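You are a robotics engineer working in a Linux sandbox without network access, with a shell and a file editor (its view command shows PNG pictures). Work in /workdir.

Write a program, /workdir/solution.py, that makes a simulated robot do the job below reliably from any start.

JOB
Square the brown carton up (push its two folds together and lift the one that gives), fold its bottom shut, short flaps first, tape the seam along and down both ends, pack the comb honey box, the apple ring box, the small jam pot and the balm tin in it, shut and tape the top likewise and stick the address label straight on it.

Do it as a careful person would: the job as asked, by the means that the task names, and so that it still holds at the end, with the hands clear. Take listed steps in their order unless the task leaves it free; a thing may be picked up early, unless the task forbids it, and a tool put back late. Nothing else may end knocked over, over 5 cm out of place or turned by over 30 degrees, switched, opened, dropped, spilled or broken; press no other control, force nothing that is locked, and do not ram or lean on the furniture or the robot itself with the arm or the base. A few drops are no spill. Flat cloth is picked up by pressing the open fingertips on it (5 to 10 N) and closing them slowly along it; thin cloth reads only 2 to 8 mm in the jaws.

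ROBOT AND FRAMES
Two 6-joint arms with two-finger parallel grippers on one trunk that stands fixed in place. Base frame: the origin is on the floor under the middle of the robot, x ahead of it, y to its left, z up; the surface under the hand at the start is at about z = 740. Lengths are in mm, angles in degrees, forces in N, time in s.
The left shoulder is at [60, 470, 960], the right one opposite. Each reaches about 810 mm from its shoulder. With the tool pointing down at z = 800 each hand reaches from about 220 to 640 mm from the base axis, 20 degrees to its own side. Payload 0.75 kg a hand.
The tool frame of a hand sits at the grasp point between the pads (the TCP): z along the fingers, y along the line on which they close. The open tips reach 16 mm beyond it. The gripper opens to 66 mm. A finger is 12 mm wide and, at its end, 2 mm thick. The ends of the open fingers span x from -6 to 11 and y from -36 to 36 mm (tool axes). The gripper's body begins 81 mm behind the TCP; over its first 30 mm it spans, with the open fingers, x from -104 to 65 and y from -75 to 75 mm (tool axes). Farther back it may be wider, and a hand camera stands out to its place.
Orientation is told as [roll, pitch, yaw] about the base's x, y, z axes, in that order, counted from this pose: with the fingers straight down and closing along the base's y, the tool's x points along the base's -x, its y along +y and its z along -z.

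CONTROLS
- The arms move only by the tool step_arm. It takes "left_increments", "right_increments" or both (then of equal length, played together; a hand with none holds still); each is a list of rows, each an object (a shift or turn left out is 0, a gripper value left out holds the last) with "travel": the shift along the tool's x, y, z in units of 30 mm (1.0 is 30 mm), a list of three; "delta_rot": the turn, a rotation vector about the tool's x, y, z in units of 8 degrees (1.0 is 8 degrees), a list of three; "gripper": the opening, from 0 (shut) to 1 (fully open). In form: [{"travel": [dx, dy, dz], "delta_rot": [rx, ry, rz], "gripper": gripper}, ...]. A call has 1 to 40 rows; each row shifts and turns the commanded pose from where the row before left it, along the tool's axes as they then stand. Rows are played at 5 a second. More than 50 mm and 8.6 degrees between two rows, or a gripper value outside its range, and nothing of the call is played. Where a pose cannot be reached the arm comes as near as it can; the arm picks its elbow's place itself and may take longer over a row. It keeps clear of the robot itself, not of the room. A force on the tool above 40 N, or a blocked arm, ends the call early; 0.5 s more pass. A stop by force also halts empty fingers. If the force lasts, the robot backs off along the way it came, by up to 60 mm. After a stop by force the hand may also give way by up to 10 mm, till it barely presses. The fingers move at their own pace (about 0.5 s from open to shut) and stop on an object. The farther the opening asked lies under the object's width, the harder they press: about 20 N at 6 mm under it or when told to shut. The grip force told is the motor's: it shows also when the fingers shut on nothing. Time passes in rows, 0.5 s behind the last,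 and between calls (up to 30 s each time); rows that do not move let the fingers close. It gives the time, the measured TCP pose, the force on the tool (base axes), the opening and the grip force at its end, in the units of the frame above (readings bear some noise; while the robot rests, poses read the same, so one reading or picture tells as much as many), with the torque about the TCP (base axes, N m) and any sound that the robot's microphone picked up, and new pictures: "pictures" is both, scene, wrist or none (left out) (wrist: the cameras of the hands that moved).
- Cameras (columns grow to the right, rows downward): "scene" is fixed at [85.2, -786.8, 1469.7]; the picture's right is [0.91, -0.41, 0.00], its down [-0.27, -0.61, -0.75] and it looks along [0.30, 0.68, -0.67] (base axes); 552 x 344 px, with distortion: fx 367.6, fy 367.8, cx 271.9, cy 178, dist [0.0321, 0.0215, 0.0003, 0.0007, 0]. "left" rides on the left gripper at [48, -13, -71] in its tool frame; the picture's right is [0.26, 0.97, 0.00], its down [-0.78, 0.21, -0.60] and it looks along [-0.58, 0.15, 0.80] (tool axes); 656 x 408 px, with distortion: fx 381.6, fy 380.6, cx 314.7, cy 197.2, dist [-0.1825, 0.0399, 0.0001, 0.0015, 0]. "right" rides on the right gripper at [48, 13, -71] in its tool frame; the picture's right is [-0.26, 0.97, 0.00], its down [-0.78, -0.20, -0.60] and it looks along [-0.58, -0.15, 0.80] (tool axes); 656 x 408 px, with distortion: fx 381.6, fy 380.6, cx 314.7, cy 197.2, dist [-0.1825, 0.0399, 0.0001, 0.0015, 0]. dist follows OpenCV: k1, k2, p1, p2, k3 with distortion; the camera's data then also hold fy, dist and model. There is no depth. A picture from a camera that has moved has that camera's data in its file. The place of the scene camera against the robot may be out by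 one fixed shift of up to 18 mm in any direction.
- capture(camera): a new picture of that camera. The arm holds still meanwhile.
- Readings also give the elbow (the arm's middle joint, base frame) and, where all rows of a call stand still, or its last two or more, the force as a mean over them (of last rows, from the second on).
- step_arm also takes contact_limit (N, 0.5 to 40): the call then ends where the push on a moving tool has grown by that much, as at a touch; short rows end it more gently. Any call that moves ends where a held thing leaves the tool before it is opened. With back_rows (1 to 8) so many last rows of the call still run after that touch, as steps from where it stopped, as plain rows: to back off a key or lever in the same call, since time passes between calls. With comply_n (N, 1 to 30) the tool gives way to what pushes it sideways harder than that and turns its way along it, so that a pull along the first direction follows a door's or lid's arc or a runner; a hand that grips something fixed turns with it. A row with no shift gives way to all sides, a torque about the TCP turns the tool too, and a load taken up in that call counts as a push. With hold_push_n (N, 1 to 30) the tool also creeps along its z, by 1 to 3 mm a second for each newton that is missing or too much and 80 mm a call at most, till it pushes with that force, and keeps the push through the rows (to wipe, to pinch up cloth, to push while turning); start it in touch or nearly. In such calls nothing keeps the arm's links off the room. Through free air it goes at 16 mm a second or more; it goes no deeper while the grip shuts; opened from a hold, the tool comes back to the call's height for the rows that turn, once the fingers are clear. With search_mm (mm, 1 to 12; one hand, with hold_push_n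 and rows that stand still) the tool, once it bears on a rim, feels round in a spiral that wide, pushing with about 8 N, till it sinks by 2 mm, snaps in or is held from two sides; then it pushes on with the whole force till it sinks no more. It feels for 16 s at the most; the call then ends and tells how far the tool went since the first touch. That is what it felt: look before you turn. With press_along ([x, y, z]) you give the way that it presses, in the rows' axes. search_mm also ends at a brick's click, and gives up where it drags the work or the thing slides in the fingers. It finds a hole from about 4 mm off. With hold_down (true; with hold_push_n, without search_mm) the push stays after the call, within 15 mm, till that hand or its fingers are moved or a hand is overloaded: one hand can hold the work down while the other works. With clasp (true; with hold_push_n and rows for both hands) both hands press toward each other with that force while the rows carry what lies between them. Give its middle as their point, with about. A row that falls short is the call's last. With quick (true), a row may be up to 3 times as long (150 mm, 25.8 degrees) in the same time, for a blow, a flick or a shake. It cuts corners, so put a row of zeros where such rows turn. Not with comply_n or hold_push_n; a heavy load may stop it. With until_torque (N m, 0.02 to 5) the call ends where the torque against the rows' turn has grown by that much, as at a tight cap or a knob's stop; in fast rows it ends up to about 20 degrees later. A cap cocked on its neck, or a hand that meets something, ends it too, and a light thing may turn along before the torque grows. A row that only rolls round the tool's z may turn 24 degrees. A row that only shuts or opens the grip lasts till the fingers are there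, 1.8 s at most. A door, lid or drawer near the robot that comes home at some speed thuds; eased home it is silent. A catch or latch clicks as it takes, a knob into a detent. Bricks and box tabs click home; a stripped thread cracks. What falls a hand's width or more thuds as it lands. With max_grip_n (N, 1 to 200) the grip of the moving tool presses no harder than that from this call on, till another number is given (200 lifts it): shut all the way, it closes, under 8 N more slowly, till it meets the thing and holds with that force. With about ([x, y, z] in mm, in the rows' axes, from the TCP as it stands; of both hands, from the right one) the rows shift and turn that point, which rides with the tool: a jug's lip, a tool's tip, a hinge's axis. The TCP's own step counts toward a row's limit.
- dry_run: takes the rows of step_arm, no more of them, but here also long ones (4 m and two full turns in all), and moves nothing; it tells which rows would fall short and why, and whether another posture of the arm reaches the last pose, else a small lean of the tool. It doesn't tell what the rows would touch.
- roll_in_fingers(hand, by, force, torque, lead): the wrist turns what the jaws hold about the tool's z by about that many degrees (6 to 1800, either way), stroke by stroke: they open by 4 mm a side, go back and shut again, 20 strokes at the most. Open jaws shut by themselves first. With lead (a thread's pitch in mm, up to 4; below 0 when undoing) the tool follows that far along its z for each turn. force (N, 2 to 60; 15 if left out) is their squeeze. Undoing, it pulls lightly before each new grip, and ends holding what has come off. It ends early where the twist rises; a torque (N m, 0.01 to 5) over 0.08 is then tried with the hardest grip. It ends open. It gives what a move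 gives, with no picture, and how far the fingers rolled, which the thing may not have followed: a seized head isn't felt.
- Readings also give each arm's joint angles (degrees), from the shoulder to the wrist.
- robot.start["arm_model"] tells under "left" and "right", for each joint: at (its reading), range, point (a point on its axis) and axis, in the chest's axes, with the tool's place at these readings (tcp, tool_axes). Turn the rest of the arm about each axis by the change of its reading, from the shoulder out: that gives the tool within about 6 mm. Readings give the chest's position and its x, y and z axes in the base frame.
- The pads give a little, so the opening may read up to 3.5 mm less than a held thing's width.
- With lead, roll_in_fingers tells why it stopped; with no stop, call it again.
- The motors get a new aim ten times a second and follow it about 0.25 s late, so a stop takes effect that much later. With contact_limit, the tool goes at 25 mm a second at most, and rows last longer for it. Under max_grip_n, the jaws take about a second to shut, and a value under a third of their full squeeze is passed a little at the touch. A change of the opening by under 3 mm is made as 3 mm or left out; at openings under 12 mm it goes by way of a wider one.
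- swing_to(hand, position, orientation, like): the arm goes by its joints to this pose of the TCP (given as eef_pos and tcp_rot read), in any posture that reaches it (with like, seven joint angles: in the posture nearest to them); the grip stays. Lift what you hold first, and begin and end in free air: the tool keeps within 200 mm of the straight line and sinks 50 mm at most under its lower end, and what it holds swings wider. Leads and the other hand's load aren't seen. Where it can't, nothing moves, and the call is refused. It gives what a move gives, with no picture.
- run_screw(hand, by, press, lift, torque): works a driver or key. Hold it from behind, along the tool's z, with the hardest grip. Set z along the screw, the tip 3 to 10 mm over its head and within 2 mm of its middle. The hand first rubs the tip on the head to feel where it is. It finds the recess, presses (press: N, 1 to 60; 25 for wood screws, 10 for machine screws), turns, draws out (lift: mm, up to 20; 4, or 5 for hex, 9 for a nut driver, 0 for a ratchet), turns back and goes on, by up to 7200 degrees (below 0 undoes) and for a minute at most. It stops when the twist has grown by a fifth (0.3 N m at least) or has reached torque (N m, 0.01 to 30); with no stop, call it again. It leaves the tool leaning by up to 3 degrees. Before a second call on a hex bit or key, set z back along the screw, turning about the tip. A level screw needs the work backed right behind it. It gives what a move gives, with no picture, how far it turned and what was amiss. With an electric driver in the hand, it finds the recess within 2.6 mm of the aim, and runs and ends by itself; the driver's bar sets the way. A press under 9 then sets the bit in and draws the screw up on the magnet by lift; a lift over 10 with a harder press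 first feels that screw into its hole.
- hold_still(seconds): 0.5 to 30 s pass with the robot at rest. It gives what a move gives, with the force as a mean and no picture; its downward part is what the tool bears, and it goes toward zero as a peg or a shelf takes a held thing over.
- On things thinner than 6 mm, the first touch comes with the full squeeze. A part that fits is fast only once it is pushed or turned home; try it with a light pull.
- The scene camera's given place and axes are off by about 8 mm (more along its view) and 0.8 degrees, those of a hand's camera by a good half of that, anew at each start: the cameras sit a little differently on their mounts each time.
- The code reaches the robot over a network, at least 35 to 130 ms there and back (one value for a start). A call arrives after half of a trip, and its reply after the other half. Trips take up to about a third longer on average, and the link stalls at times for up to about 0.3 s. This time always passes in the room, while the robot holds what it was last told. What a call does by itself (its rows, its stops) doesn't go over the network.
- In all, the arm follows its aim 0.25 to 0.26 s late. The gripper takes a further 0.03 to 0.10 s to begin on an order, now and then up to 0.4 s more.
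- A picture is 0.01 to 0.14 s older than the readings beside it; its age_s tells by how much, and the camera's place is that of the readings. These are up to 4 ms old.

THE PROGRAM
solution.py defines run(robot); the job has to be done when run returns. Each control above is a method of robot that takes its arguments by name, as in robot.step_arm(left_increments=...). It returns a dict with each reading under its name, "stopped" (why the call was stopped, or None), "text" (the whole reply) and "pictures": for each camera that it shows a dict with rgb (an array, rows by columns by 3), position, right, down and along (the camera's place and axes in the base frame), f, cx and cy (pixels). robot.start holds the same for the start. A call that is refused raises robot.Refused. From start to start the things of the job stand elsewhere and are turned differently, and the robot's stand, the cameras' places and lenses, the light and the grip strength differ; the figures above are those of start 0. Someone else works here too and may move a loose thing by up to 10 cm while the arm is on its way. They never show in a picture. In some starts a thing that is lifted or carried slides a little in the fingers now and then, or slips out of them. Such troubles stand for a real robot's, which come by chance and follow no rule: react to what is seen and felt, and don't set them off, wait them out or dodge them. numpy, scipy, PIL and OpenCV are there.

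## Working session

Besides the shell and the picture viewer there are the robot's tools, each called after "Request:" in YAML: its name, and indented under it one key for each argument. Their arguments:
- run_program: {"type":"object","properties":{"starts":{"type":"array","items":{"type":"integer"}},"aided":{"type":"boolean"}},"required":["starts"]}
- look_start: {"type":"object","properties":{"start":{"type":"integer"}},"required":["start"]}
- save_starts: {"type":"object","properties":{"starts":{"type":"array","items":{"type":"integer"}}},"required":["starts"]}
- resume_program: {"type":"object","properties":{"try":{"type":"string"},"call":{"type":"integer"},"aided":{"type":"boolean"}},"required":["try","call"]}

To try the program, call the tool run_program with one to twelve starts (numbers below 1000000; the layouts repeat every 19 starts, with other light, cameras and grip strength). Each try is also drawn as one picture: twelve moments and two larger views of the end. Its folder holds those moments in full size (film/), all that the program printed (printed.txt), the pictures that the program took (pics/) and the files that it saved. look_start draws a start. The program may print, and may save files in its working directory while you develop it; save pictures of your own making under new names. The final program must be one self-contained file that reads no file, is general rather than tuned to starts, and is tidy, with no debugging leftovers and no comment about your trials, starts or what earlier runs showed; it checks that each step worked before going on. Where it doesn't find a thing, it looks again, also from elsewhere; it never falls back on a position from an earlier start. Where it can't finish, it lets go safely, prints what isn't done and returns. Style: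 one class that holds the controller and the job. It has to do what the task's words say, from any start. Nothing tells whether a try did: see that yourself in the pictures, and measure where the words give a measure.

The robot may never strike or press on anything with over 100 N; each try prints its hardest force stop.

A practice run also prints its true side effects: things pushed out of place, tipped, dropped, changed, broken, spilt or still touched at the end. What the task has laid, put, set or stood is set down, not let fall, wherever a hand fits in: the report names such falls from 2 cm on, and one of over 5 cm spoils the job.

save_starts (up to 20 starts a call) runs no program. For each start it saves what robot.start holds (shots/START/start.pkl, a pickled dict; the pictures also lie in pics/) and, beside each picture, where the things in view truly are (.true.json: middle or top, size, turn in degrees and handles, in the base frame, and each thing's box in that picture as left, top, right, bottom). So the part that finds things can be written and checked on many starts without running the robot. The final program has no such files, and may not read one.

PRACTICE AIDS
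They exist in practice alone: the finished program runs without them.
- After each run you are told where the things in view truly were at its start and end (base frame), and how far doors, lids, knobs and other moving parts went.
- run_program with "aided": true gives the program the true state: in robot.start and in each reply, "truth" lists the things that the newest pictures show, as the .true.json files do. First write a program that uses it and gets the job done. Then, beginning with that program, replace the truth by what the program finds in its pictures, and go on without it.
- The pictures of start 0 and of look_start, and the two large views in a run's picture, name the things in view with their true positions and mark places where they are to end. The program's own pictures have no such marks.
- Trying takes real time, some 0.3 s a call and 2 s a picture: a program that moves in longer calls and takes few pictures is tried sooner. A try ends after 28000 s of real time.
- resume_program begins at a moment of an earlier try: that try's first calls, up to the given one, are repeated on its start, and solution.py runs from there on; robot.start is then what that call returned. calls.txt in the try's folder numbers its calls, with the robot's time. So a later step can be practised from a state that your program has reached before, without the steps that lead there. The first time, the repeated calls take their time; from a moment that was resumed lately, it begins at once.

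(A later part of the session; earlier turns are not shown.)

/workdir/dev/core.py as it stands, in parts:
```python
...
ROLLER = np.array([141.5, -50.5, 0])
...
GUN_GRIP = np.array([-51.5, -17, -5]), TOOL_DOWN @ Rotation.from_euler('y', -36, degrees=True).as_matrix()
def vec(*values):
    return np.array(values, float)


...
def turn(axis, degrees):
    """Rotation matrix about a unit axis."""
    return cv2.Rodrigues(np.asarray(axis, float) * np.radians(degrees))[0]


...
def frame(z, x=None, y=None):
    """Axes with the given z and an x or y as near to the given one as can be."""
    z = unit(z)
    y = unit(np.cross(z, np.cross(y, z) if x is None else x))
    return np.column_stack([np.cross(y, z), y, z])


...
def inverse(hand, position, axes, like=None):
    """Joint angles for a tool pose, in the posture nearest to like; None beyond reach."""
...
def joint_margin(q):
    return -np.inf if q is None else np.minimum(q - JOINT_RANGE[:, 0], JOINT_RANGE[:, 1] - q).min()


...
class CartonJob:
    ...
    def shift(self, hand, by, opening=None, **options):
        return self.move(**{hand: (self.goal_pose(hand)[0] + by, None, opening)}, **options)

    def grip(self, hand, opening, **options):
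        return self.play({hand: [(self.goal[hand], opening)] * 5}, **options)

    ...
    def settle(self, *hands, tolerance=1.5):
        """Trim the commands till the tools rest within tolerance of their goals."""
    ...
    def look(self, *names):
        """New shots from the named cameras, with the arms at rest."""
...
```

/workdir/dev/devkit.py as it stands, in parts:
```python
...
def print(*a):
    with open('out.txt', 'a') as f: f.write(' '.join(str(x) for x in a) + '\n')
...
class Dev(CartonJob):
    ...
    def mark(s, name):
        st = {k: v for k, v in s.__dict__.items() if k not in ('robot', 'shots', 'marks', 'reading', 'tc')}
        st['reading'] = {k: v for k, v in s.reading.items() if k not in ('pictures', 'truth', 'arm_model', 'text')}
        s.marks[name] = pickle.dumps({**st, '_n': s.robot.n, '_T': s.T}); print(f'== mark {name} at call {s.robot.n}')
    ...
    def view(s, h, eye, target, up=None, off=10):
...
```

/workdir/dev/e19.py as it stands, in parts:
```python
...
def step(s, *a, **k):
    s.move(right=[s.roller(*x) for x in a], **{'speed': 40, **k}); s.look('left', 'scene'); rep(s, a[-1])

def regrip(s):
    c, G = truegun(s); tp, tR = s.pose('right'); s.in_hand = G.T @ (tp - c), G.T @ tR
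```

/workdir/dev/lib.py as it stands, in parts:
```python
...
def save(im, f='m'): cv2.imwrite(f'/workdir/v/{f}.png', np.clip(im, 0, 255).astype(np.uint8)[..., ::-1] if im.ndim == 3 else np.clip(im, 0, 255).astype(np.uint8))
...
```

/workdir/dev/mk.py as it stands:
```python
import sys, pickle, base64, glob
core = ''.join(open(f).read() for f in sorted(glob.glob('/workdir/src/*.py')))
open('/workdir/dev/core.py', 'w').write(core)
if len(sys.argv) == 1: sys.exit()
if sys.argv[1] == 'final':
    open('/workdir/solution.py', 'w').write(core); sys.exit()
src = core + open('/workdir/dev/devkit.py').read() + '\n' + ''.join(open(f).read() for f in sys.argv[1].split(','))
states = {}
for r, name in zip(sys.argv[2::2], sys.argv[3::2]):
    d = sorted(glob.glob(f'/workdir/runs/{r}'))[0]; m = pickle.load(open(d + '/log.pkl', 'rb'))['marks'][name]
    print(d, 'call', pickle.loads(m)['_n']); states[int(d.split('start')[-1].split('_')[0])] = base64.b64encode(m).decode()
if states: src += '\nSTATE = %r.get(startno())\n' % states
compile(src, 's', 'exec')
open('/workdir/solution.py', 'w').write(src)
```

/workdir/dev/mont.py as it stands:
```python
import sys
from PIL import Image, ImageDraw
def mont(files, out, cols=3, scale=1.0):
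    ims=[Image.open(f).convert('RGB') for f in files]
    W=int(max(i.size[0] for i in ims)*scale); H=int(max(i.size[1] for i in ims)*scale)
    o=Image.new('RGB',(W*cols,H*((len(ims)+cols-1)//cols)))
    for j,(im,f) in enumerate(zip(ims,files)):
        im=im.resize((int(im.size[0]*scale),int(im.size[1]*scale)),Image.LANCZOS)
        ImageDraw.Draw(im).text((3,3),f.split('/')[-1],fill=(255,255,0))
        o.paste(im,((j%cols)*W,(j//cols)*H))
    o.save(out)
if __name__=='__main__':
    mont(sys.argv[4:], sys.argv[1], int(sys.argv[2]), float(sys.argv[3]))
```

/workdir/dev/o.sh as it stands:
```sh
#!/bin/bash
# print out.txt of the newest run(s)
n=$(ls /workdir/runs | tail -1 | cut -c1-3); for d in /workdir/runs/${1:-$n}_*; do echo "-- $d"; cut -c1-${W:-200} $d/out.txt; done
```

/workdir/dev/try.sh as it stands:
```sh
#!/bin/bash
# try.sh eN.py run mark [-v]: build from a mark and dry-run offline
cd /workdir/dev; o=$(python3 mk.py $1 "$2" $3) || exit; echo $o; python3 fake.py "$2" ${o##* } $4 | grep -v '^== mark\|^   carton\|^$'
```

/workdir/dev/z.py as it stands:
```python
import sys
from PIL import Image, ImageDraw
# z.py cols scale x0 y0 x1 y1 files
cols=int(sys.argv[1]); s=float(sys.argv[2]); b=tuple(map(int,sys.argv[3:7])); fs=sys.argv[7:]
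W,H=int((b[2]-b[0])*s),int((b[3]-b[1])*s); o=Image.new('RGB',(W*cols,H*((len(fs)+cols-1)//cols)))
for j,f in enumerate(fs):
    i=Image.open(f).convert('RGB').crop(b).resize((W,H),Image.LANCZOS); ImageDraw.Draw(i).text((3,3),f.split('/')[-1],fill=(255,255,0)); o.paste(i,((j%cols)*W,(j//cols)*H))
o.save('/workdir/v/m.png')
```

View /workdir/v/m.png

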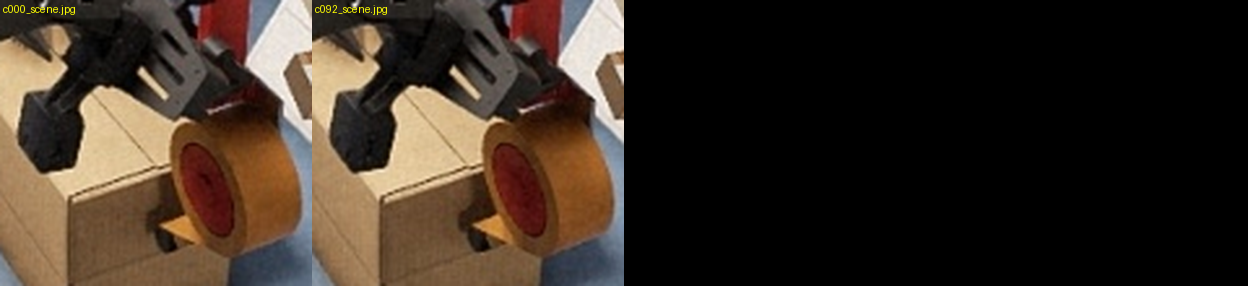

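```bash
cd /workdir/dev; python3 mk.py; cat > t19.py <<'E'
from core import *
np.set_printoptions(precision=0, suppress=True, linewidth=200)
def pose(c, yaw, along, up, lean, deckz=927, grip=GUN_GRIP):
    D = turn(Z, yaw); axes = turn(Y, -lean) @ frame(-Y, x=-Z)
    return vec(*c, deckz) + D @ (vec(along, 0, up) + axes @ (grip[0] - ROLLER)), D @ axes @ grip[1]
for c, yaw in (((350, -215), -90), ((350, -280), -90), ((400, -215), -90), ((350, -215), -70), ((350,-215),-110)):
  for dz in (927, 842):
    print(c, yaw, dz)
    for along, up in ((136, -40), (0, 12), (-136, -45)):
        ok = [l for l in range(-60, 95, 5) if joint_margin(inverse('right', *pose(c, yaw, along, up, l, dz))) > 3]
        print('  ', along, (ok[0], ok[-1]) if ok else None, [inverse('right', *pose(c, yaw, along, up, l, dz)).round().astype(int).tolist() for l in (ok[0], ok[-1])] if ok else '')
E
python3 t19.py
```

```text
(350, -215) -90 927
   136 (-60, 90) [[-51, -3, 149, 86, 72, 101], [73, 42, 95, -76, 103, -131]]
   0 (-60, 90) [[-13, -30, 158, 105, 45, 118], [77, 61, 44, -84, 112, -163]]
   -136 (-60, 35) [[38, -8, 157, -171, 42, 60], [76, 47, 37, -62, 101, -132]]
(350, -215) -90 842
   136 (-60, 90) [[-51, 20, 150, 93, 72, 76], [73, 55, 90, -74, 100, -123]]
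   0 (-60, 85) [[-13, -4, 165, 129, 60, 81], [77, 66, 46, -78, 110, -151]]
   -136 (-55, 40) [[41, 12, 157, -168, 59, 58], [77, 56, 39, -62, 98, -127]]
(350, -280) -90 927
   136 (-60, 90) [[-60, 5, 138, 78, 78, 103], [70, 35, 111, -77, 99, -123]]
   0 (-60, 90) [[-36, -24, 154, 90, 62, 118], [75, 47, 74, -79, 108, -148]]
   -136 (-60, 60) [[17, -14, 163, 158, 43, 76], [77, 63, 23, -73, 110, -154]]
(350, -280) -90 842
   136 (-60, 90) [[-60, 23, 138, 82, 75, 84], [70, 49, 107, -75, 96, -113]]
   0 (-60, 90) [[-36, 0, 160, 105, 66, 86], [75, 57, 72, -76, 106, -139]]
   -136 (-60, 60) [[17, 20, 164, 165, 76, 64], [77, 65, 34, -69, 105, -140]]
(400, -215) -90 927
   136 (-60, 90) [[-42, 3, 142, 92, 67, 103], [67, 45, 90, -81, 99, -135]]
   0 (-60, 90) [[-10, -19, 150, 111, 43, 112], [72, 67, 33, -87, 108, -170]]
   -136 (-50, 35) [[36, -9, 144, -164, 23, 44], [71, 56, 19, -63, 100, -142]]
(400, -215) -90 842
   136 (-60, 90) [[-42, 22, 143, 100, 69, 81], [67, 57, 85, -80, 98, -127]]
   0 (-60, 80) [[-10, 2, 155, 131, 57, 83], [72, 66, 42, -79, 105, -152]]
   -136 (-50, 40) [[36, 9, 147, -171, 45, 52], [72, 63, 25, -63, 97, -135]]
(350, -215) -70 927
   136 (-60, 90) [[-34, 16, 120, 81, 75, 110], [77, 34, 114, -87, 92, -122]]
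   0 (-60, 90) [[-16, -6, 138, 91, 62, 116], [86, 42, 82, -83, 100, -145]]
   -136 (-60, 70) [[17, -3, 151, 133, 48, 89], [90, 63, 32, -77, 103, -156]]
(350, -215) -70 842
   136 (-60, 90) [[-34, 30, 121, 85, 73, 95], [77, 48, 110, -87, 91, -112]]
   0 (-60, 90) [[-16, 10, 142, 102, 65, 94], [86, 53, 80, -82, 99, -136]]
   -136 (-60, 65) [[17, 20, 151, 143, 66, 70], [90, 62, 45, -72, 98, -140]]
(350, -215) -110 927
   136 (-60, 90) [[-91, -30, 172, 69, 84, 102], [67, 52, 75, -69, 116, -139]]
   0 (-60, 55) [[42, -57, 168, -93, 28, -12], [67, 56, 21, -74, 120, -154]]
   -136 (-60, 20) [[61, -5, 153, -118, 55, 36], [67, 46, 33, -58, 105, -118]]
(350, -215) -110 842
   136 (-60, 90) [[-91, 21, 174, 82, 70, 50], [67, 64, 70, -66, 113, -132]]
   0 (-50, 60) [[50, -37, 171, -109, 40, 8], [67, 61, 31, -69, 117, -143]]
   -136 (-60, 25) [[61, 20, 154, -129, 69, 60], [67, 53, 36, -57, 102, -113]]
```

```bash
cd /workdir/dev; cat >> t19.py <<'E'
print()
for c, yaw in (((350, -215), -90), ((350,-250),-80), ((350, -215), -70)):
  print(c, yaw)
  for along, up, ls in ((136, -40, range(-40, 31, 10)), (0, 12, range(0, 41, 20)), (-136, -45, range(10, 61, 15))):
    print(along, [(l, (lambda q: None if q is None else q.round().astype(int).tolist())(inverse('right', *pose(c, yaw, along, up, l)))) for l in ls])
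E
python3 t19.py | tail -12
```

```text
(350, -215) -90
136 [(-40, [-39, -28, 148, 76, 55, 117]), (-30, [-26, -38, 146, 65, 43, 131]), (-20, [-8, -43, 143, 37, 31, 158]), (-10, [14, -43, 139, -11, 30, -155]), (0, [33, -38, 135, -41, 42, -127]), (10, [46, -31, 130, -53, 55, -117]), (20, [55, -22, 125, -59, 66, -114]), (30, [61, -12, 120, -62, 74, -114])]
0 [(0, [59, -19, 112, -51, 64, -107]), (20, [68, -1, 94, -57, 81, -116]), (40, [73, 18, 77, -63, 95, -128])]
-136 [(10, [72, 15, 83, -55, 77, -102]), (25, [75, 32, 59, -58, 91, -118]), (40, None), (55, None)]
(350, -250) -80
136 [(-40, [-39, -10, 133, 74, 64, 111]), (-30, [-33, -20, 134, 68, 55, 116]), (-20, [-23, -28, 135, 59, 45, 124]), (-10, [-9, -34, 135, 39, 34, 142]), (0, [9, -36, 134, 2, 29, 178]), (10, [27, -35, 133, -35, 35, -147]), (20, [42, -30, 131, -55, 47, -131]), (30, [53, -22, 129, -64, 59, -123])]
0 [(0, [48, -28, 118, -41, 50, -126]), (20, [65, -12, 107, -56, 70, -122]), (40, [74, 5, 96, -64, 84, -127])]
-136 [(10, [73, 2, 100, -57, 67, -104]), (25, [78, 16, 84, -59, 80, -114]), (40, [81, 32, 67, -63, 91, -126]), (55, [83, 48, 47, -69, 101, -141])]
(350, -215) -70
136 [(-40, [-27, -3, 125, 74, 62, 112]), (-30, [-22, -11, 126, 69, 54, 115]), (-20, [-13, -19, 128, 61, 45, 122]), (-10, [-2, -25, 128, 45, 34, 135]), (0, [12, -28, 129, 15, 27, 162]), (10, [27, -28, 129, -25, 28, -161]), (20, [41, -25, 128, -51, 38, -139]), (30, [53, -20, 127, -64, 49, -128])]
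0 [(0, [48, -25, 116, -34, 43, -137]), (20, [67, -12, 106, -54, 63, -127]), (40, [77, 4, 97, -65, 78, -130])]
-136 [(10, [76, 1, 101, -56, 61, -108]), (25, [82, 15, 86, -59, 75, -116]), (40, [86, 29, 71, -63, 86, -127]), (55, [88, 45, 54, -69, 96, -140])]
```

```bash
cd /workdir; cat > dev/x.py <<'E'
def exp(s):
    s.show = 'Cb'; s.quiet = True; s.look('left', 'scene'); regrip(s)
    step(s, (150, -35, -3), speed=80); s.settle('right'); step(s, (128, -35, -3), speed=20); step(s, (120, -35, -3), speed=20); step(s, (112, -35, -3), speed=20)
    step(s, (118, -10, -3), speed=25); step(s, (136, 0, 0), (134, 14, 0), (124, 20, 5), (110, 18, 10), speed=25); step(s, (110, 2, 10), speed=20); step(s, (60, 2, 10)); step(s, (0, 2, 10)); s.mark('half')
E
dev/try.sh e19.py,x.py 028_start24 gun | tail -2
```

```text
   (60, 2, 10) roller [161.   7. -40.] tcp in gun [-102. -153.   -8.] turn [ 0. -2. 10.] F [ 3. -1. -8.] M [0.13, 0.17, -0.01] e [ 1.  2. -1.] n 111 
   (0, 2, 10) roller [161.   7. -40.] tcp in gun [-102. -213.   -8.] turn [ 0. -2. 10.] F [ 3. -1. -8.] M [0.13, 0.17, -0.01] e [ 1.  3. -2.] n 113 
```

Request:
resume_program:
  try: "028_start24"
  call: 91
  aided: true

```text
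start 24: the program ran to its end; ended at 257 s after 20 calls; force stops 0; side effects: parcel back bottom is still touched; parcel front bottom is still touched; parcel gun is still touched; picture: runs/031_start24/film.png
truly, at the start (base frame, mm): brown carton middle [358.0, -145.0, 742.0], turned -90.0 degrees; comb honey box middle [253.0, 70.0, 755.0], turned -87.0 degrees; brown carton inside top [313.0, -145.0, 828.0], turned -90.0 degrees; apple ring box middle [380.0, 79.0, 758.0], turned 174.0 degrees; small jam pot middle [292.0, 238.0, 759.0], turned 8.0 degrees; balm tin middle [435.0, 207.0, 753.0], turned -171.0 degrees; address label middle [503.0, 100.0, 815.0], turned -90.0 degrees; label feeder middle [529.0, 100.0, 777.0], turned -90.0 degrees; brown carton left bottom flap middle [268.0, -110.0, 749.0], turned to 0.0 degrees (shut 90.0, open 0.0); brown carton left wall middle [358.0, -110.0, 749.0], turned to 2.0 degrees (shut 90.0, open 0.0); brown carton front bottom flap middle [264.0, -145.0, 742.0], turned to 0.0 degrees (shut 90.0, open 0.0); brown carton back bottom flap middle [264.0, -315.0, 752.0], turned to 0.0 degrees (shut 90.0, open 0.0); brown carton back wall middle [358.0, -315.0, 752.0], turned to 178.0 degrees (shut 90.0, open 0.0); brown carton left top flap middle [448.0, -110.0, 749.0], turned to 0.0 degrees (shut 90.0, open 0.0); brown carton front top flap middle [452.0, -145.0, 742.0], turned to 0.0 degrees (shut 90.0, open 0.0); brown carton right bottom flap middle [268.0, -350.0, 745.0], turned to -0.0 degrees (shut 90.0, open 0.0)
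truly, at the end (base frame, mm): brown carton middle [261.0, -228.0, 876.0], turned -87.0 degrees; comb honey box middle [253.0, 70.0, 755.0], turned -87.0 degrees; brown carton inside top [348.0, -224.0, 921.0], turned -87.0 degrees; apple ring box middle [380.0, 79.0, 758.0], turned 174.0 degrees; small jam pot middle [292.0, 238.0, 759.0], turned 8.0 degrees; address label middle [503.0, 100.0, 815.0], turned -90.0 degrees; brown carton left bottom flap middle [344.0, -147.0, 923.0], turned to 90.0 degrees (shut 90.0, open 0.0); red tape gun middle [351.0, -255.0, 1088.0], turned -89.0 degrees; brown carton left wall middle [342.0, -104.0, 876.0], turned to 89.0 degrees (shut 90.0, open 0.0); brown carton back bottom flap middle [391.0, -225.0, 927.0], turned to 90.3 degrees (shut 90.0, open 0.0); brown carton front bottom flap middle [304.0, -226.0, 927.0], turned to 90.3 degrees (shut 90.0, open 0.0); brown carton right bottom flap middle [352.0, -304.0, 923.0], turned to 90.0 degrees (shut 90.0, open 0.0); brown carton front top flap middle [263.0, -228.0, 783.0], turned to 2.2 degrees (shut 90.0, open 0.0); brown carton right wall middle [353.0, -348.0, 876.0], turned to 89.0 degrees (shut 90.0, open 0.0); brown carton right top flap middle [353.0, -348.0, 787.0], turned to 0.0 degrees (shut 90.0, open 0.0); leaflet middle [737.0, -250.0, 873.0], turned -90.0 degrees
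truly, parts that move: brown carton left bottom flap turns from 90 (shut) to 0 (open) degrees: 0 at the start, 0 to 90 on the way, 90 at the end; brown carton left wall turns from 90 (shut) to 0 (open) degrees: 2 at the start, 2 to 89 on the way, 89 at the end; brown carton front bottom flap turns from 90 (shut) to 0 (open) degrees: 0 at the start, 0 to 90.3 on the way, 90.3 at the end; brown carton back bottom flap turns from 90 (shut) to 0 (open) degrees: 0 at the start, 0 to 90.3 on the way, 90.3 at the end; brown carton back wall turns from 90 (shut) to 0 (open) degrees: 178 at the start, 178 to 178 on the way, 178 at the end; brown carton left top flap turns from 90 (shut) to 0 (open) degrees: 0 at the start, 0 to 0 on the way, 0 at the end; brown carton front top flap turns from 90 (shut) to 0 (open) degrees: 0 at the start, 0 to 2.2 on the way, 2.2 at the end; brown carton right bottom flap turns from 90 (shut) to 0 (open) degrees: -0 at the start, -0 to 90 on the way, 90 at the end
```

```bash
cd /workdir; dev/o.sh | grep -v '^#.* L\[' ; dev/o.sh | grep '^#' | tail -1;  python3 dev/z.py 4 2.6 255 150 375 260 $(ls runs/031*/c*_scene.jpg | tail -8)
```

```text
-- /workdir/runs/031_start24
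   (150, -35, -3) roller [148.  -4. -36.] tcp in gun [-47. -17.  -4.] turn [ 1. -2. -0.] F [ -2.   2. -10.] M [0.1, -0.28, 0.02] e [-1.  0. -2.] n 94 
   (128, -35, -3) roller [135.  -1. -39.] tcp in gun [-48. -17.  -4.] turn [-1. -2. -0.] F [-5. -6. -8.] M [-0.28, -0.16, 0.13] e [-1. -3. -3.] n 97 
   (120, -35, -3) roller [137.  -1. -41.] tcp in gun [-48. -16.  -4.] turn [-1. -2. -1.] F [-6. -8. -8.] M [-0.55, -0.11, 0.08] e [-1. -5. -4.] n 99 
   (112, -35, -3) roller [134.  -1. -42.] tcp in gun [-48. -17.  -4.] turn [-0. -3. -3.] F [-6. -8. -9.] M [-0.71, -0.15, 0.12] e [-0. -6. -4.] n 101 
   (118, -10, -3) roller [137.  -1. -20.] tcp in gun [-48. -16.  -4.] turn [-1. -3. -3.] F [  1.  -1. -10.] M [-0.41, -0.18, 0.05] e [-1. -3. -6.] n 103 
   (110, 18, 10) roller [112.   1.  14.] tcp in gun [-49. -17.  -5.] turn [ 0. -4. -1.] F [-3. -5. -9.] M [0.25, -0.09, 0.16] e [-2. -1. -3.] n 105 
   (110, 2, 10) roller [110.   3.  13.] tcp in gun [-48. -17.  -5.] turn [ 1. -0. -0.] F [ 1.  2. 18.] M [-0.19, 0.16, -0.15] e [ 2.  0. 11.] n 107 
   (60, 2, 10) roller [62.  3. 13.] tcp in gun [-48. -16.  -4.] turn [-0. -0. -0.] F [-4. -8.  5.] M [-0.07, -0.1, 0.09] e [ 1. -4. 12.] n 109 
   (0, 2, 10) roller [ 4.  2. 13.] tcp in gun [-49. -17.  -5.] turn [-0. -0. -1.] F [-2. -8.  6.] M [-0.13, -0.11, 0.11] e [ 1. -4. 12.] n 111 
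== mark half at call 111
#111 257s L[352 -156 944] e[5 -5 31] F[0 0 16] g28 C[350 -227 876] y-87 t0 W89 b[l90 r90 f90 b90]
```

View /workdir/v/m.png

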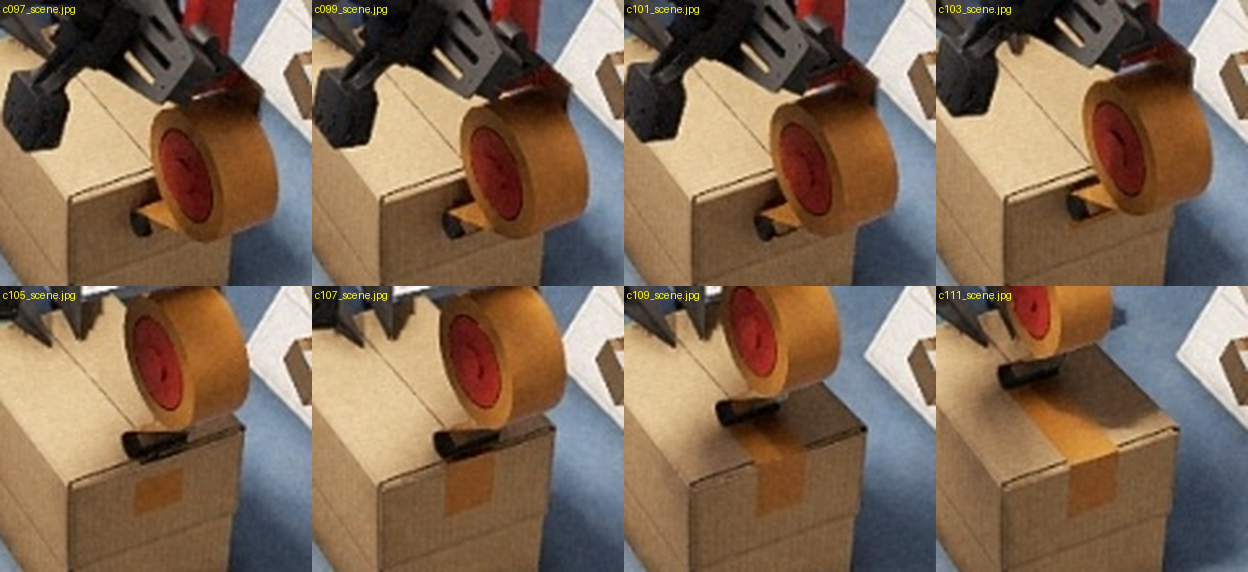

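```bash
cd /workdir; cat > dev/x.py <<'E'
def exp(s):
    s.show = 'Cb'; s.quiet = True; s.things.pop('red tape gun', None); s.shift('left', vec(0, 60, 30)); s.shift('left', vec(0, 120, 40))
    s.view('left', vec(470, 90, 930), vec(350, -100, 915)); step(s, (-60, 2, 15)); step(s, (-112, 4, 25)); s.mark('edge')
    step(s, (-128, 12, 30), (-140, 0, 33), speed=25); step(s, (-140, -20, 33), speed=25); step(s, (-140, -45, 33), speed=25); step(s, (-134, -45, 33), speed=25); step(s, (-138, -45, 22), speed=25); step(s, (-170, -45, 22), speed=25)
E
dev/try.sh e19.py,x.py 031_start24 half | tail -2
```

```text
   (-138, -45, 22) roller [ 5.  1. 13.] tcp in gun [ -25. -202.   -2.] turn [-0. -2. 10.] F [-2. -8.  6.] M [-0.13, -0.11, 0.11] e [ 0. -3.  6.] n 129 
   (-170, -45, 22) roller [ 5.  1. 13.] tcp in gun [ -17. -242.   -2.] turn [-0. -2. 12.] F [-2. -8.  6.] M [-0.13, -0.11, 0.11] e [-1.  3. -9.] n 131 
```

Request:
resume_program:
  try: "031_start24"
  call: 111
  aided: true

```text
start 24: the program ran to its end; ended at 291 s after 20 calls; force stops 0; side effects: parcel gun is still touched; picture: runs/032_start24/film.png
truly, at the start (base frame, mm): brown carton middle [358.0, -145.0, 742.0], turned -90.0 degrees; comb honey box middle [253.0, 70.0, 755.0], turned -87.0 degrees; brown carton inside top [313.0, -145.0, 828.0], turned -90.0 degrees; apple ring box middle [380.0, 79.0, 758.0], turned 174.0 degrees; small jam pot middle [292.0, 238.0, 759.0], turned 8.0 degrees; balm tin middle [435.0, 207.0, 753.0], turned -171.0 degrees; address label middle [503.0, 100.0, 815.0], turned -90.0 degrees; label feeder middle [529.0, 100.0, 777.0], turned -90.0 degrees; brown carton left bottom flap middle [268.0, -110.0, 749.0], turned to 0.0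 degrees (shut 90.0, open 0.0); brown carton left wall middle [358.0, -110.0, 749.0], turned to 2.0 degrees (shut 90.0, open 0.0); brown carton front bottom flap middle [264.0, -145.0, 742.0], turned to 0.0 degrees (shut 90.0, open 0.0); brown carton back bottom flap middle [264.0, -315.0, 752.0], turned to 0.0 degrees (shut 90.0, open 0.0); brown carton back wall middle [358.0, -315.0, 752.0], turned to 178.0 degrees (shut 90.0, open 0.0); brown carton left top flap middle [448.0, -110.0, 749.0], turned to 0.0 degrees (shut 90.0, open 0.0); brown carton front top flap middle [452.0, -145.0, 742.0], turned to 0.0 degrees (shut 90.0, open 0.0); brown carton right bottom flap middle [268.0, -350.0, 745.0], turned to -0.0 degrees (shut 90.0, open 0.0)
truly, at the end (base frame, mm): brown carton middle [261.0, -241.0, 876.0], turned -88.0 degrees; comb honey box middle [253.0, 70.0, 755.0], turned -87.0 degrees; brown carton inside top [348.0, -237.0, 921.0], turned -88.0 degrees; apple ring box middle [380.0, 79.0, 758.0], turned 174.0 degrees; small jam pot middle [292.0, 238.0, 759.0], turned 8.0 degrees; address label middle [503.0, 100.0, 815.0], turned -90.0 degrees; red tape gun middle [336.0, -49.0, 1022.0], turned -96.0 degrees; brown carton left wall middle [343.0, -117.0, 876.0], turned to 89.0 degrees (shut 90.0, open 0.0); brown carton left bottom flap middle [344.0, -160.0, 923.0], turned to 90.0 degrees (shut 90.0, open 0.0); label feeder middle [529.0, 100.0, 777.0], turned -90.0 degrees; brown carton left top flap middle [343.0, -117.0, 787.0], turned to -0.0 degrees (shut 90.0, open 0.0); brown carton back bottom flap middle [391.0, -238.0, 927.0], turned to 90.3 degrees (shut 90.0, open 0.0); brown carton back wall middle [435.0, -237.0, 876.0], turned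 to 91.0 degrees (shut 90.0, open 0.0); brown carton front bottom flap middle [304.0, -239.0, 927.0], turned to 90.2 degrees (shut 90.0, open 0.0); brown carton back top flap middle [434.0, -237.0, 783.0], turned to 1.4 degrees (shut 90.0, open 0.0); brown carton right bottom flap middle [351.0, -317.0, 923.0], turned to 90.0 degrees (shut 90.0, open 0.0)
truly, parts that move: brown carton left bottom flap turns from 90 (shut) to 0 (open) degrees: 0 at the start, 0 to 90 on the way, 90 at the end; brown carton left wall turns from 90 (shut) to 0 (open) degrees: 2 at the start, 2 to 89 on the way, 89 at the end; brown carton front bottom flap turns from 90 (shut) to 0 (open) degrees: 0 at the start, 0 to 90.3 on the way, 90.2 at the end; brown carton back bottom flap turns from 90 (shut) to 0 (open) degrees: 0 at the start, 0 to 90.3 on the way, 90.3 at the end; brown carton back wall turns from 90 (shut) to 0 (open) degrees: 178 at the start, 91 to 178 on the way, 91 at the end; brown carton left top flap turns from 90 (shut) to 0 (open) degrees: 0 at the start, 0 to 0 on the way, -0 at the end; brown carton front top flap turns from 90 (shut) to 0 (open) degrees: 0 at the start, 0 to 2.2 on the way, 2.2 at the end; brown carton right bottom flap turns from 90 (shut) to 0 (open) degrees: -0 at the start, -0 to 90 on the way, 90 at the end
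```

```bash
cd /workdir; dev/o.sh | cut -c1-150 | sed 's/^#.* L\[.* C\[/C[/' ;  python3 dev/z.py 4 .8 130 0 530 330 $(ls runs/032*/c*_left.jpg | tail -8)
```

```text
-- /workdir/runs/032_start24
C[350 -226 876] y-87 t0 W89 b[l90 r90 f90 b90]
C[350 -226 876] y-87 t0 W89 b[l90 r90 f90 b90]
   (-60, 2, 15) roller [-55.   3.  13.] tcp in gun [-49. -16.  -5.] turn [-1. -0. -0.] F [-2. -8.  6.] M [-0.29, -0.1, 0.1] e [ 2. -3. 12.] n 117 
C[350 -227 876] y-87 t0 W89 b[l90 r90 f90 b90]
   (-112, 4, 25) roller [-101.    0.   14.] tcp in gun [-49. -17.  -5.] turn [ 0. -0. -1.] F [ -3. -13.   3.] M [-0.54, -0.21, 0.12] e [ 2. -3.  9.] n
== mark edge at call 119
C[349 -228 876] y-87 t0 W89 b[l90 r90 f90 b90]
   (-140, 0, 33) roller [-143.   -8.   -9.] tcp in gun [-49. -16.  -5.] turn [-0. -0. -0.] F [ -4. -19. -10.] M [0.37, 0.08, 0.18] e [-2.  2. -8.] n 1
C[349 -227 876] y-87 t0 W89 b[l90 r90 f90 b90]
   (-140, -20, 33) roller [-145.   -8.  -31.] tcp in gun [-49. -16.  -6.] turn [-0. -1. -0.] F [ 4. 21. -0.] M [0.1, -0.08, -0.13] e [ -2.   4. -10.] 
C[349 -227 876] y-87 t0 W89 b[l90 r90 f90 b90]
   (-140, -45, 33) roller [-144.   -8.  -55.] tcp in gun [-48. -17.  -5.] turn [-0. -0. -0.] F [ 4. 18. -2.] M [0.09, -0.05, -0.16] e [ -2.   3. -10.]
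C[350 -229 876] y-87 t0 W89 b[l90 r90 f90 b90]
   (-134, -45, 33) roller [-143.  -12.  -57.] tcp in gun [-48. -16.  -6.] turn [ 1. -0.  0.] F [ 4. 19. -2.] M [0.15, -0.04, -0.13] e [ -3.   4. -11.]
C[350 -240 876] y-87 t0 W89 b[l90 r90 f90 b90]
   (-138, -45, 22) roller [-156.  -11.  -55.] tcp in gun [-48. -16.  -6.] turn [ 1. -0.  0.] F [ 4. 15. -3.] M [0.09, -0.08, -0.12] e [-2.  3. -9.] n 
C[350 -240 876] y-87 t0 W89 b[l90 r90 f90 b90]
   (-170, -45, 22) roller [-186.  -12.  -55.] tcp in gun [-49. -16.  -5.] turn [ 1. -0.  0.] F [ -5. -16.  -8.] M [0.3, -0.14, 0.1] e [-3.  1. -9.] n 
```

View /workdir/v/m.png

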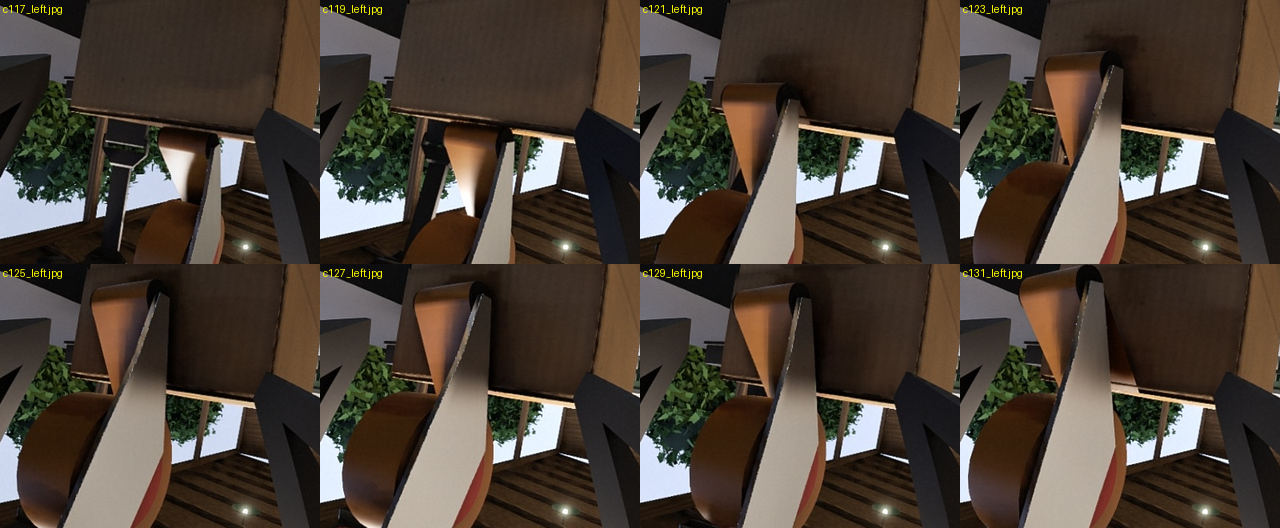

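```bash
cd /workdir; python3 - <<'E'
from PIL import Image
import glob, numpy as np
fs=sorted(glob.glob('runs/032*/c*_left.jpg'))[-3:]
o=Image.new('RGB',(1320,520))
for j,f in enumerate(fs):
    a=np.asarray(Image.open(f).crop((200,0,420,260))).astype(float); a=(255*(a/255)**.55).astype(np.uint8)
    o.paste(Image.fromarray(a).resize((440,520),Image.LANCZOS).rotate(180),(440*j,0))
o.save('v/m.png'); print(Image.open(glob.glob('runs/032*/film.png')[0]).size)
E
```

```text
(1280, 1000)
```

View /workdir/v/m.png

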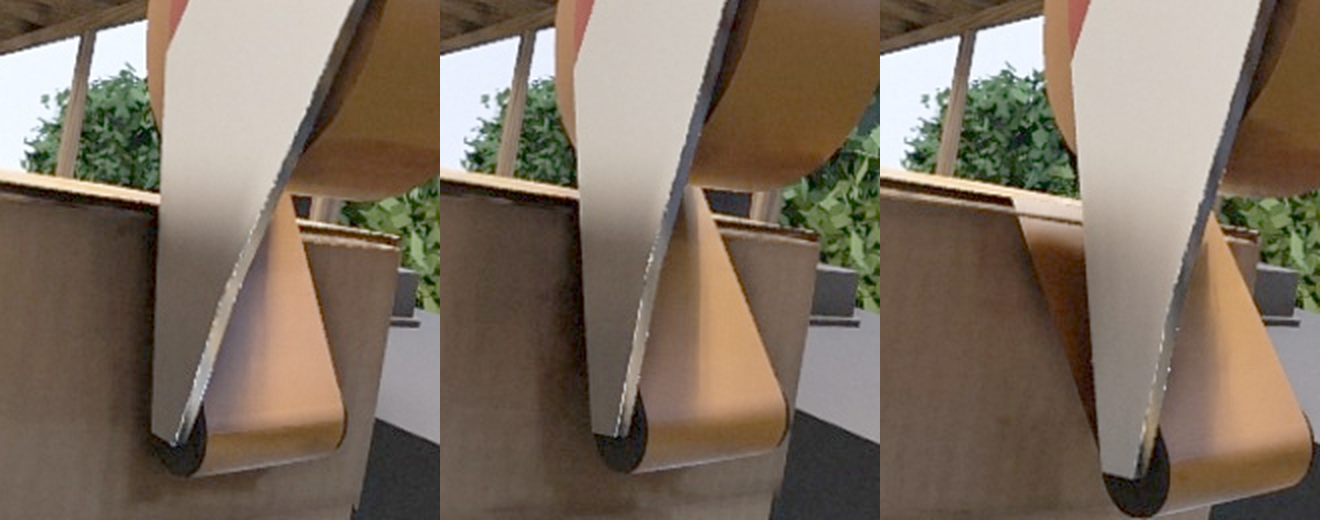

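View /workdir/runs/032_start24/film.png

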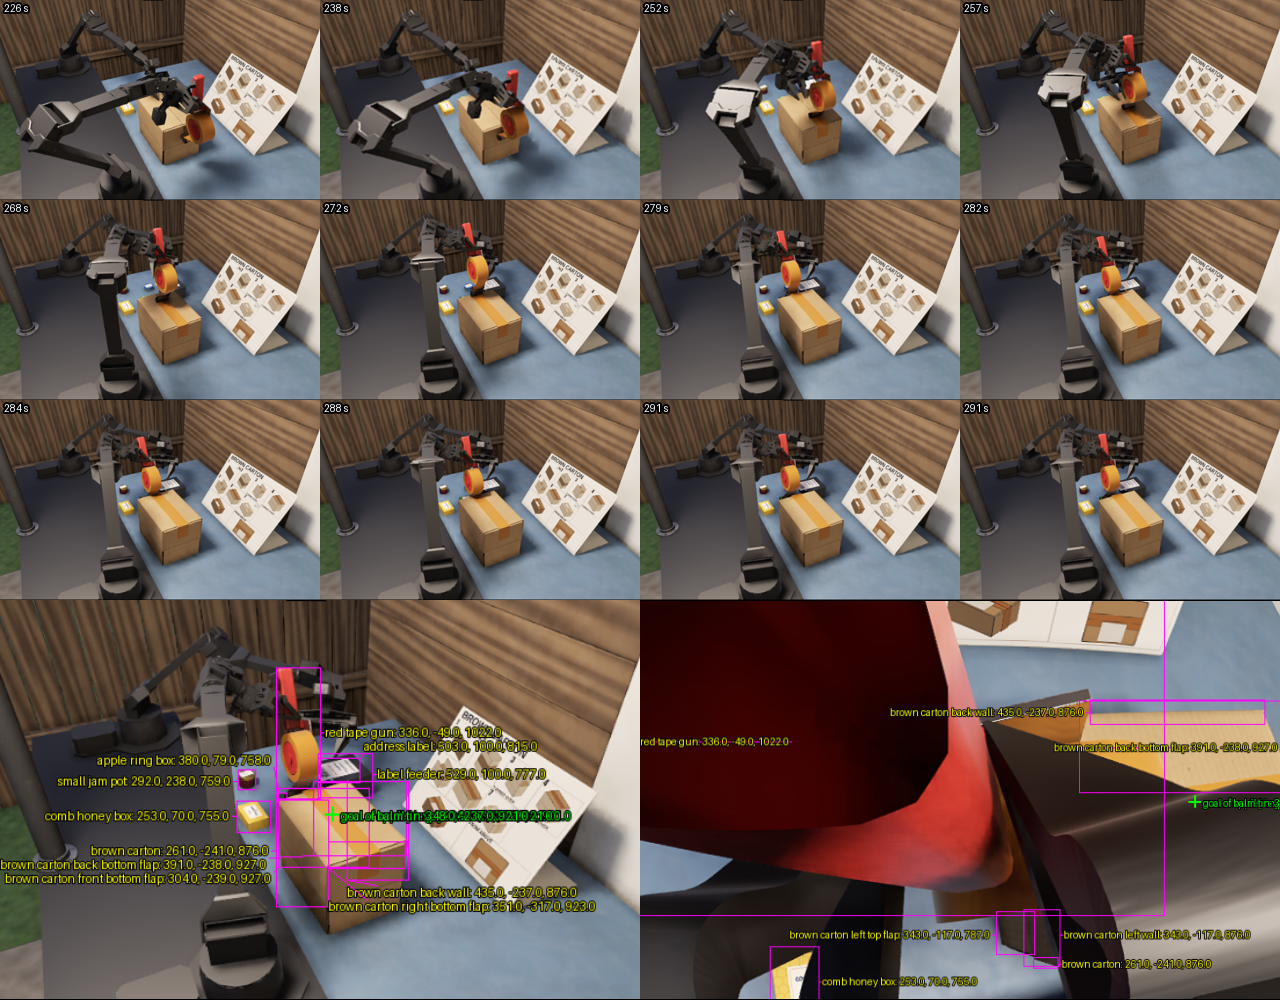

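```bash
cd /workdir; cat > dev/x.py <<'E'
def exp(s):
    s.show = 'Cb'; s.quiet = True; s.things.pop('red tape gun', None); s.view('left', vec(520, 20, 900), vec(350, -100, 915))
    step(s, (-128, 16, 28), (-144, 6, 30), (-146, -28, 30), speed=25); step(s, (-148, -28, 15), speed=25); step(s, (-152, -28, 5), speed=25); step(s, (-153, -25, -3), speed=25); step(s, (-160, -25, -3), speed=25); step(s, (-190, -20, 0), speed=25); step(s, (-200, 40, 10), speed=25); s.mark('cut')
E
dev/try.sh e19.py,x.py 032_start24 edge | tail -1
```

```text
   (-200, 40, 10) roller [-102.    0.   14.] tcp in gun [-92. -45.  -3.] turn [ -0.  -1. -16.] F [ -3. -13.   3.] M [-0.54, -0.21, 0.12] e [ 0.  4. -7.] n 133 
```

Request:
resume_program:
  try: "032_start24"
  call: 119
  aided: true

```text
start 24: the program ran to its end; ended at 299 s after 14 calls; force stops 0; side effects: parcel gun is still touched; picture: runs/033_start24/film.png
truly, at the start (base frame, mm): brown carton middle [358.0, -145.0, 742.0], turned -90.0 degrees; comb honey box middle [253.0, 70.0, 755.0], turned -87.0 degrees; brown carton inside top [313.0, -145.0, 828.0], turned -90.0 degrees; apple ring box middle [380.0, 79.0, 758.0], turned 174.0 degrees; small jam pot middle [292.0, 238.0, 759.0], turned 8.0 degrees; balm tin middle [435.0, 207.0, 753.0], turned -171.0 degrees; address label middle [503.0, 100.0, 815.0], turned -90.0 degrees; label feeder middle [529.0, 100.0, 777.0], turned -90.0 degrees; brown carton left bottom flap middle [268.0, -110.0, 749.0], turned to 0.0 degrees (shut 90.0, open 0.0); brown carton left wall middle [358.0, -110.0, 749.0], turned to 2.0 degrees (shut 90.0, open 0.0); brown carton front bottom flap middle [264.0, -145.0, 742.0], turned to 0.0 degrees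 (shut 90.0, open 0.0); brown carton back bottom flap middle [264.0, -315.0, 752.0], turned to 0.0 degrees (shut 90.0, open 0.0); brown carton back wall middle [358.0, -315.0, 752.0], turned to 178.0 degrees (shut 90.0, open 0.0); brown carton left top flap middle [448.0, -110.0, 749.0], turned to 0.0 degrees (shut 90.0, open 0.0); brown carton front top flap middle [452.0, -145.0, 742.0], turned to 0.0 degrees (shut 90.0, open 0.0); brown carton right bottom flap middle [268.0, -350.0, 745.0], turned to -0.0 degrees (shut 90.0, open 0.0)
truly, at the end (base frame, mm): brown carton middle [260.0, -230.0, 876.0], turned -87.0 degrees; comb honey box middle [253.0, 70.0, 755.0], turned -87.0 degrees; brown carton inside top [347.0, -226.0, 921.0], turned -87.0 degrees; apple ring box middle [380.0, 79.0, 758.0], turned 174.0 degrees; small jam pot middle [292.0, 238.0, 759.0], turned 8.0 degrees; balm tin middle [435.0, 207.0, 753.0], turned -171.0 degrees; address label middle [503.0, 100.0, 815.0], turned -90.0 degrees; red tape gun middle [337.0, -50.0, 1107.0], turned -104.0 degrees; brown carton left wall middle [342.0, -105.0, 876.0], turned to 89.0 degrees (shut 90.0, open 0.0); brown carton left bottom flap middle [343.0, -148.0, 923.0], turned to 90.0 degrees (shut 90.0, open 0.0); label feeder middle [529.0, 100.0, 777.0], turned -90.0 degrees; brown carton left top flap middle [342.0, -105.0, 787.0], turned to -0.0 degrees (shut 90.0, open 0.0); brown carton back bottom flap middle [391.0, -226.0, 927.0], turned to 90.2 degrees (shut 90.0, open 0.0); brown carton back wall middle [434.0, -224.0, 876.0], turned to 91.0 degrees (shut 90.0, open 0.0); brown carton front bottom flap middle [304.0, -228.0, 927.0], turned to 90.2 degrees (shut 90.0, open 0.0); brown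 carton back top flap middle [433.0, -225.0, 783.0], turned to 1.6 degrees (shut 90.0, open 0.0)
truly, parts that move: brown carton left bottom flap turns from 90 (shut) to 0 (open) degrees: 0 at the start, 0 to 90 on the way, 90 at the end; brown carton left wall turns from 90 (shut) to 0 (open) degrees: 2 at the start, 2 to 89 on the way, 89 at the end; brown carton front bottom flap turns from 90 (shut) to 0 (open) degrees: 0 at the start, 0 to 90.3 on the way, 90.2 at the end; brown carton back bottom flap turns from 90 (shut) to 0 (open) degrees: 0 at the start, 0 to 90.3 on the way, 90.2 at the end; brown carton back wall turns from 90 (shut) to 0 (open) degrees: 178 at the start, 91 to 178 on the way, 91 at the end; brown carton left top flap turns from 90 (shut) to 0 (open) degrees: 0 at the start, 0 to 0 on the way, -0 at the end; brown carton front top flap turns from 90 (shut) to 0 (open) degrees: 0 at the start, 0 to 2.2 on the way, 2.2 at the end; brown carton right bottom flap turns from 90 (shut) to 0 (open) degrees: -0 at the start, -0 to 90 on the way, 90 at the end
```

```bash
cd /workdir; cat > dev/lv.py <<'E'
import sys, numpy as np
from PIL import Image, ImageDraw
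# lv.py cols scale x0 y0 x1 y1 files : brightened, turned upright
cols=int(sys.argv[1]); s=float(sys.argv[2]); b=tuple(map(int,sys.argv[3:7])); fs=sys.argv[7:]
W,H=int((b[2]-b[0])*s),int((b[3]-b[1])*s); o=Image.new('RGB',(W*cols,H*((len(fs)+cols-1)//cols)))
for j,f in enumerate(fs):
    a=np.asarray(Image.open(f).convert('RGB').crop(b)).astype(float); i=Image.fromarray((255*(a/255)**.6).astype(np.uint8)).resize((W,H),Image.LANCZOS).rotate(180); ImageDraw.Draw(i).text((3,3),f.split('/')[-1],fill=(255,255,0)); o.paste(i,((j%cols)*W,(j//cols)*H))
o.save('/workdir/v/m.png')
E
dev/o.sh | cut -c1-150 | sed 's/^#.* L\[.* C\[/C[/; s/tcp in gun.*F /F /' ;  python3 dev/lv.py 4 1 180 20 500 300 $(ls runs/033*/c*_left.jpg | tail -8)
```

```text
-- /workdir/runs/033_start24
no view
C[350 -226 876] y-87 t0 W89 b[l90 r90 f90 b90]
   (-146, -28, 30) roller [-149.  -10.  -38.] F [ 4. 18. -1.] M [0.07, -0.05, -0.14] e [-3.  2. -9.] n 
C[350 -226 876] y-87 t0 W89 b[l90 r90 f90 b90]
   (-148, -28, 15) roller [-151.  -10.  -39.] F [ 4. 14. -2.] M [0.01, -0.04, -0.1] e [ -2.   2. -10.] 
C[349 -227 876] y-87 t0 W89 b[l90 r90 f90 b90]
   (-152, -28, 5) roller [-157.  -10.  -35.] F [ 2.  6. -5.] M [0.26, -0.16, 0.13] e [-3.  2. -7.] n 12
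C[349 -228 876] y-87 t0 W89 b[l90 r90 f90 b90]
   (-153, -25, -3) roller [-160.   -9.  -28.] F [ 4. 11.  0.] M [0.15, 0.04, -0.16] e [-3.  2. -4.] n 1
C[349 -228 876] y-87 t0 W89 b[l90 r90 f90 b90]
   (-160, -25, -3) roller [-165.   -8.  -29.] F [-2. -9. -6.] M [0.25, -0.09, 0.13] e [-2.  0. -5.] n 1
C[349 -228 876] y-87 t0 W89 b[l90 r90 f90 b90]
   (-190, -20, 0) roller [-192.  -11.  -28.] F [ -3. -11.  -8.] M [0.21, -0.02, 0.13] e [-3.  1. -8.] n
C[349 -228 876] y-87 t0 W89 b[l90 r90 f90 b90]
   (-200, 40, 10) roller [-203.  -10.   32.] F [ -4. -16. -13.] M [0.25, 0.01, 0.15] e [-2.  2. -7.] n 
== mark cut at call 133
```

View /workdir/v/m.png

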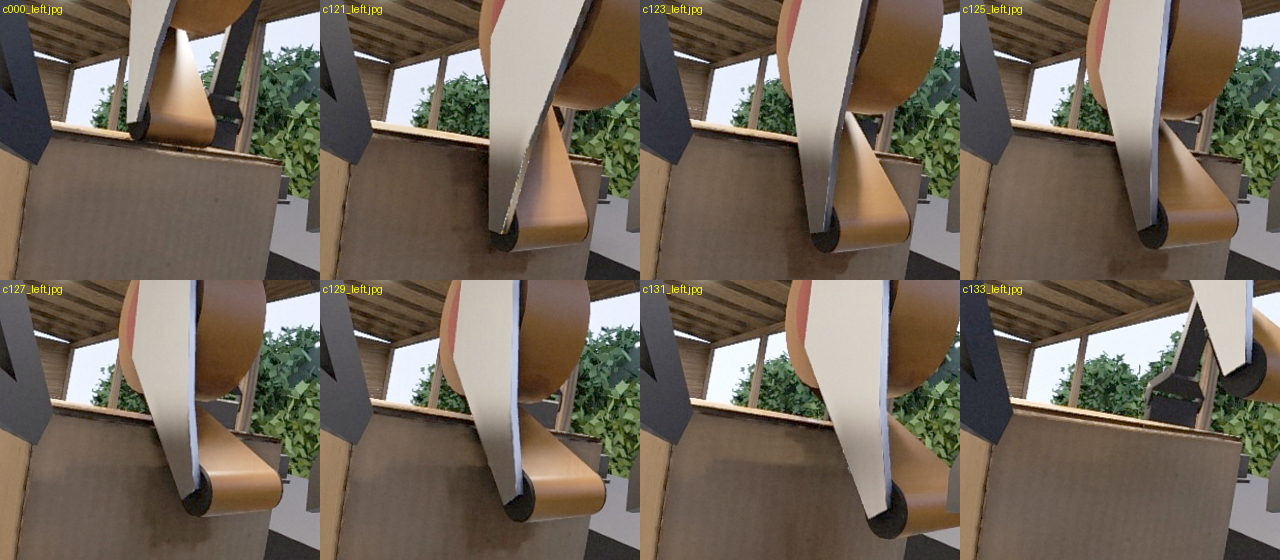

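```bash
cd /workdir; python3 dev/lv.py 2 3 200 90 420 190 runs/033*/c1{31,33}_left.jpg; cp v/m.png v/m2.png; python3 dev/z.py 4 3 250 130 360 230 runs/033*/c1{21,25,31,33}_scene.jpg; python3 dev/mont.py v/m.png 1 1 v/m2.png v/m.png
```

```text
(no output)
```

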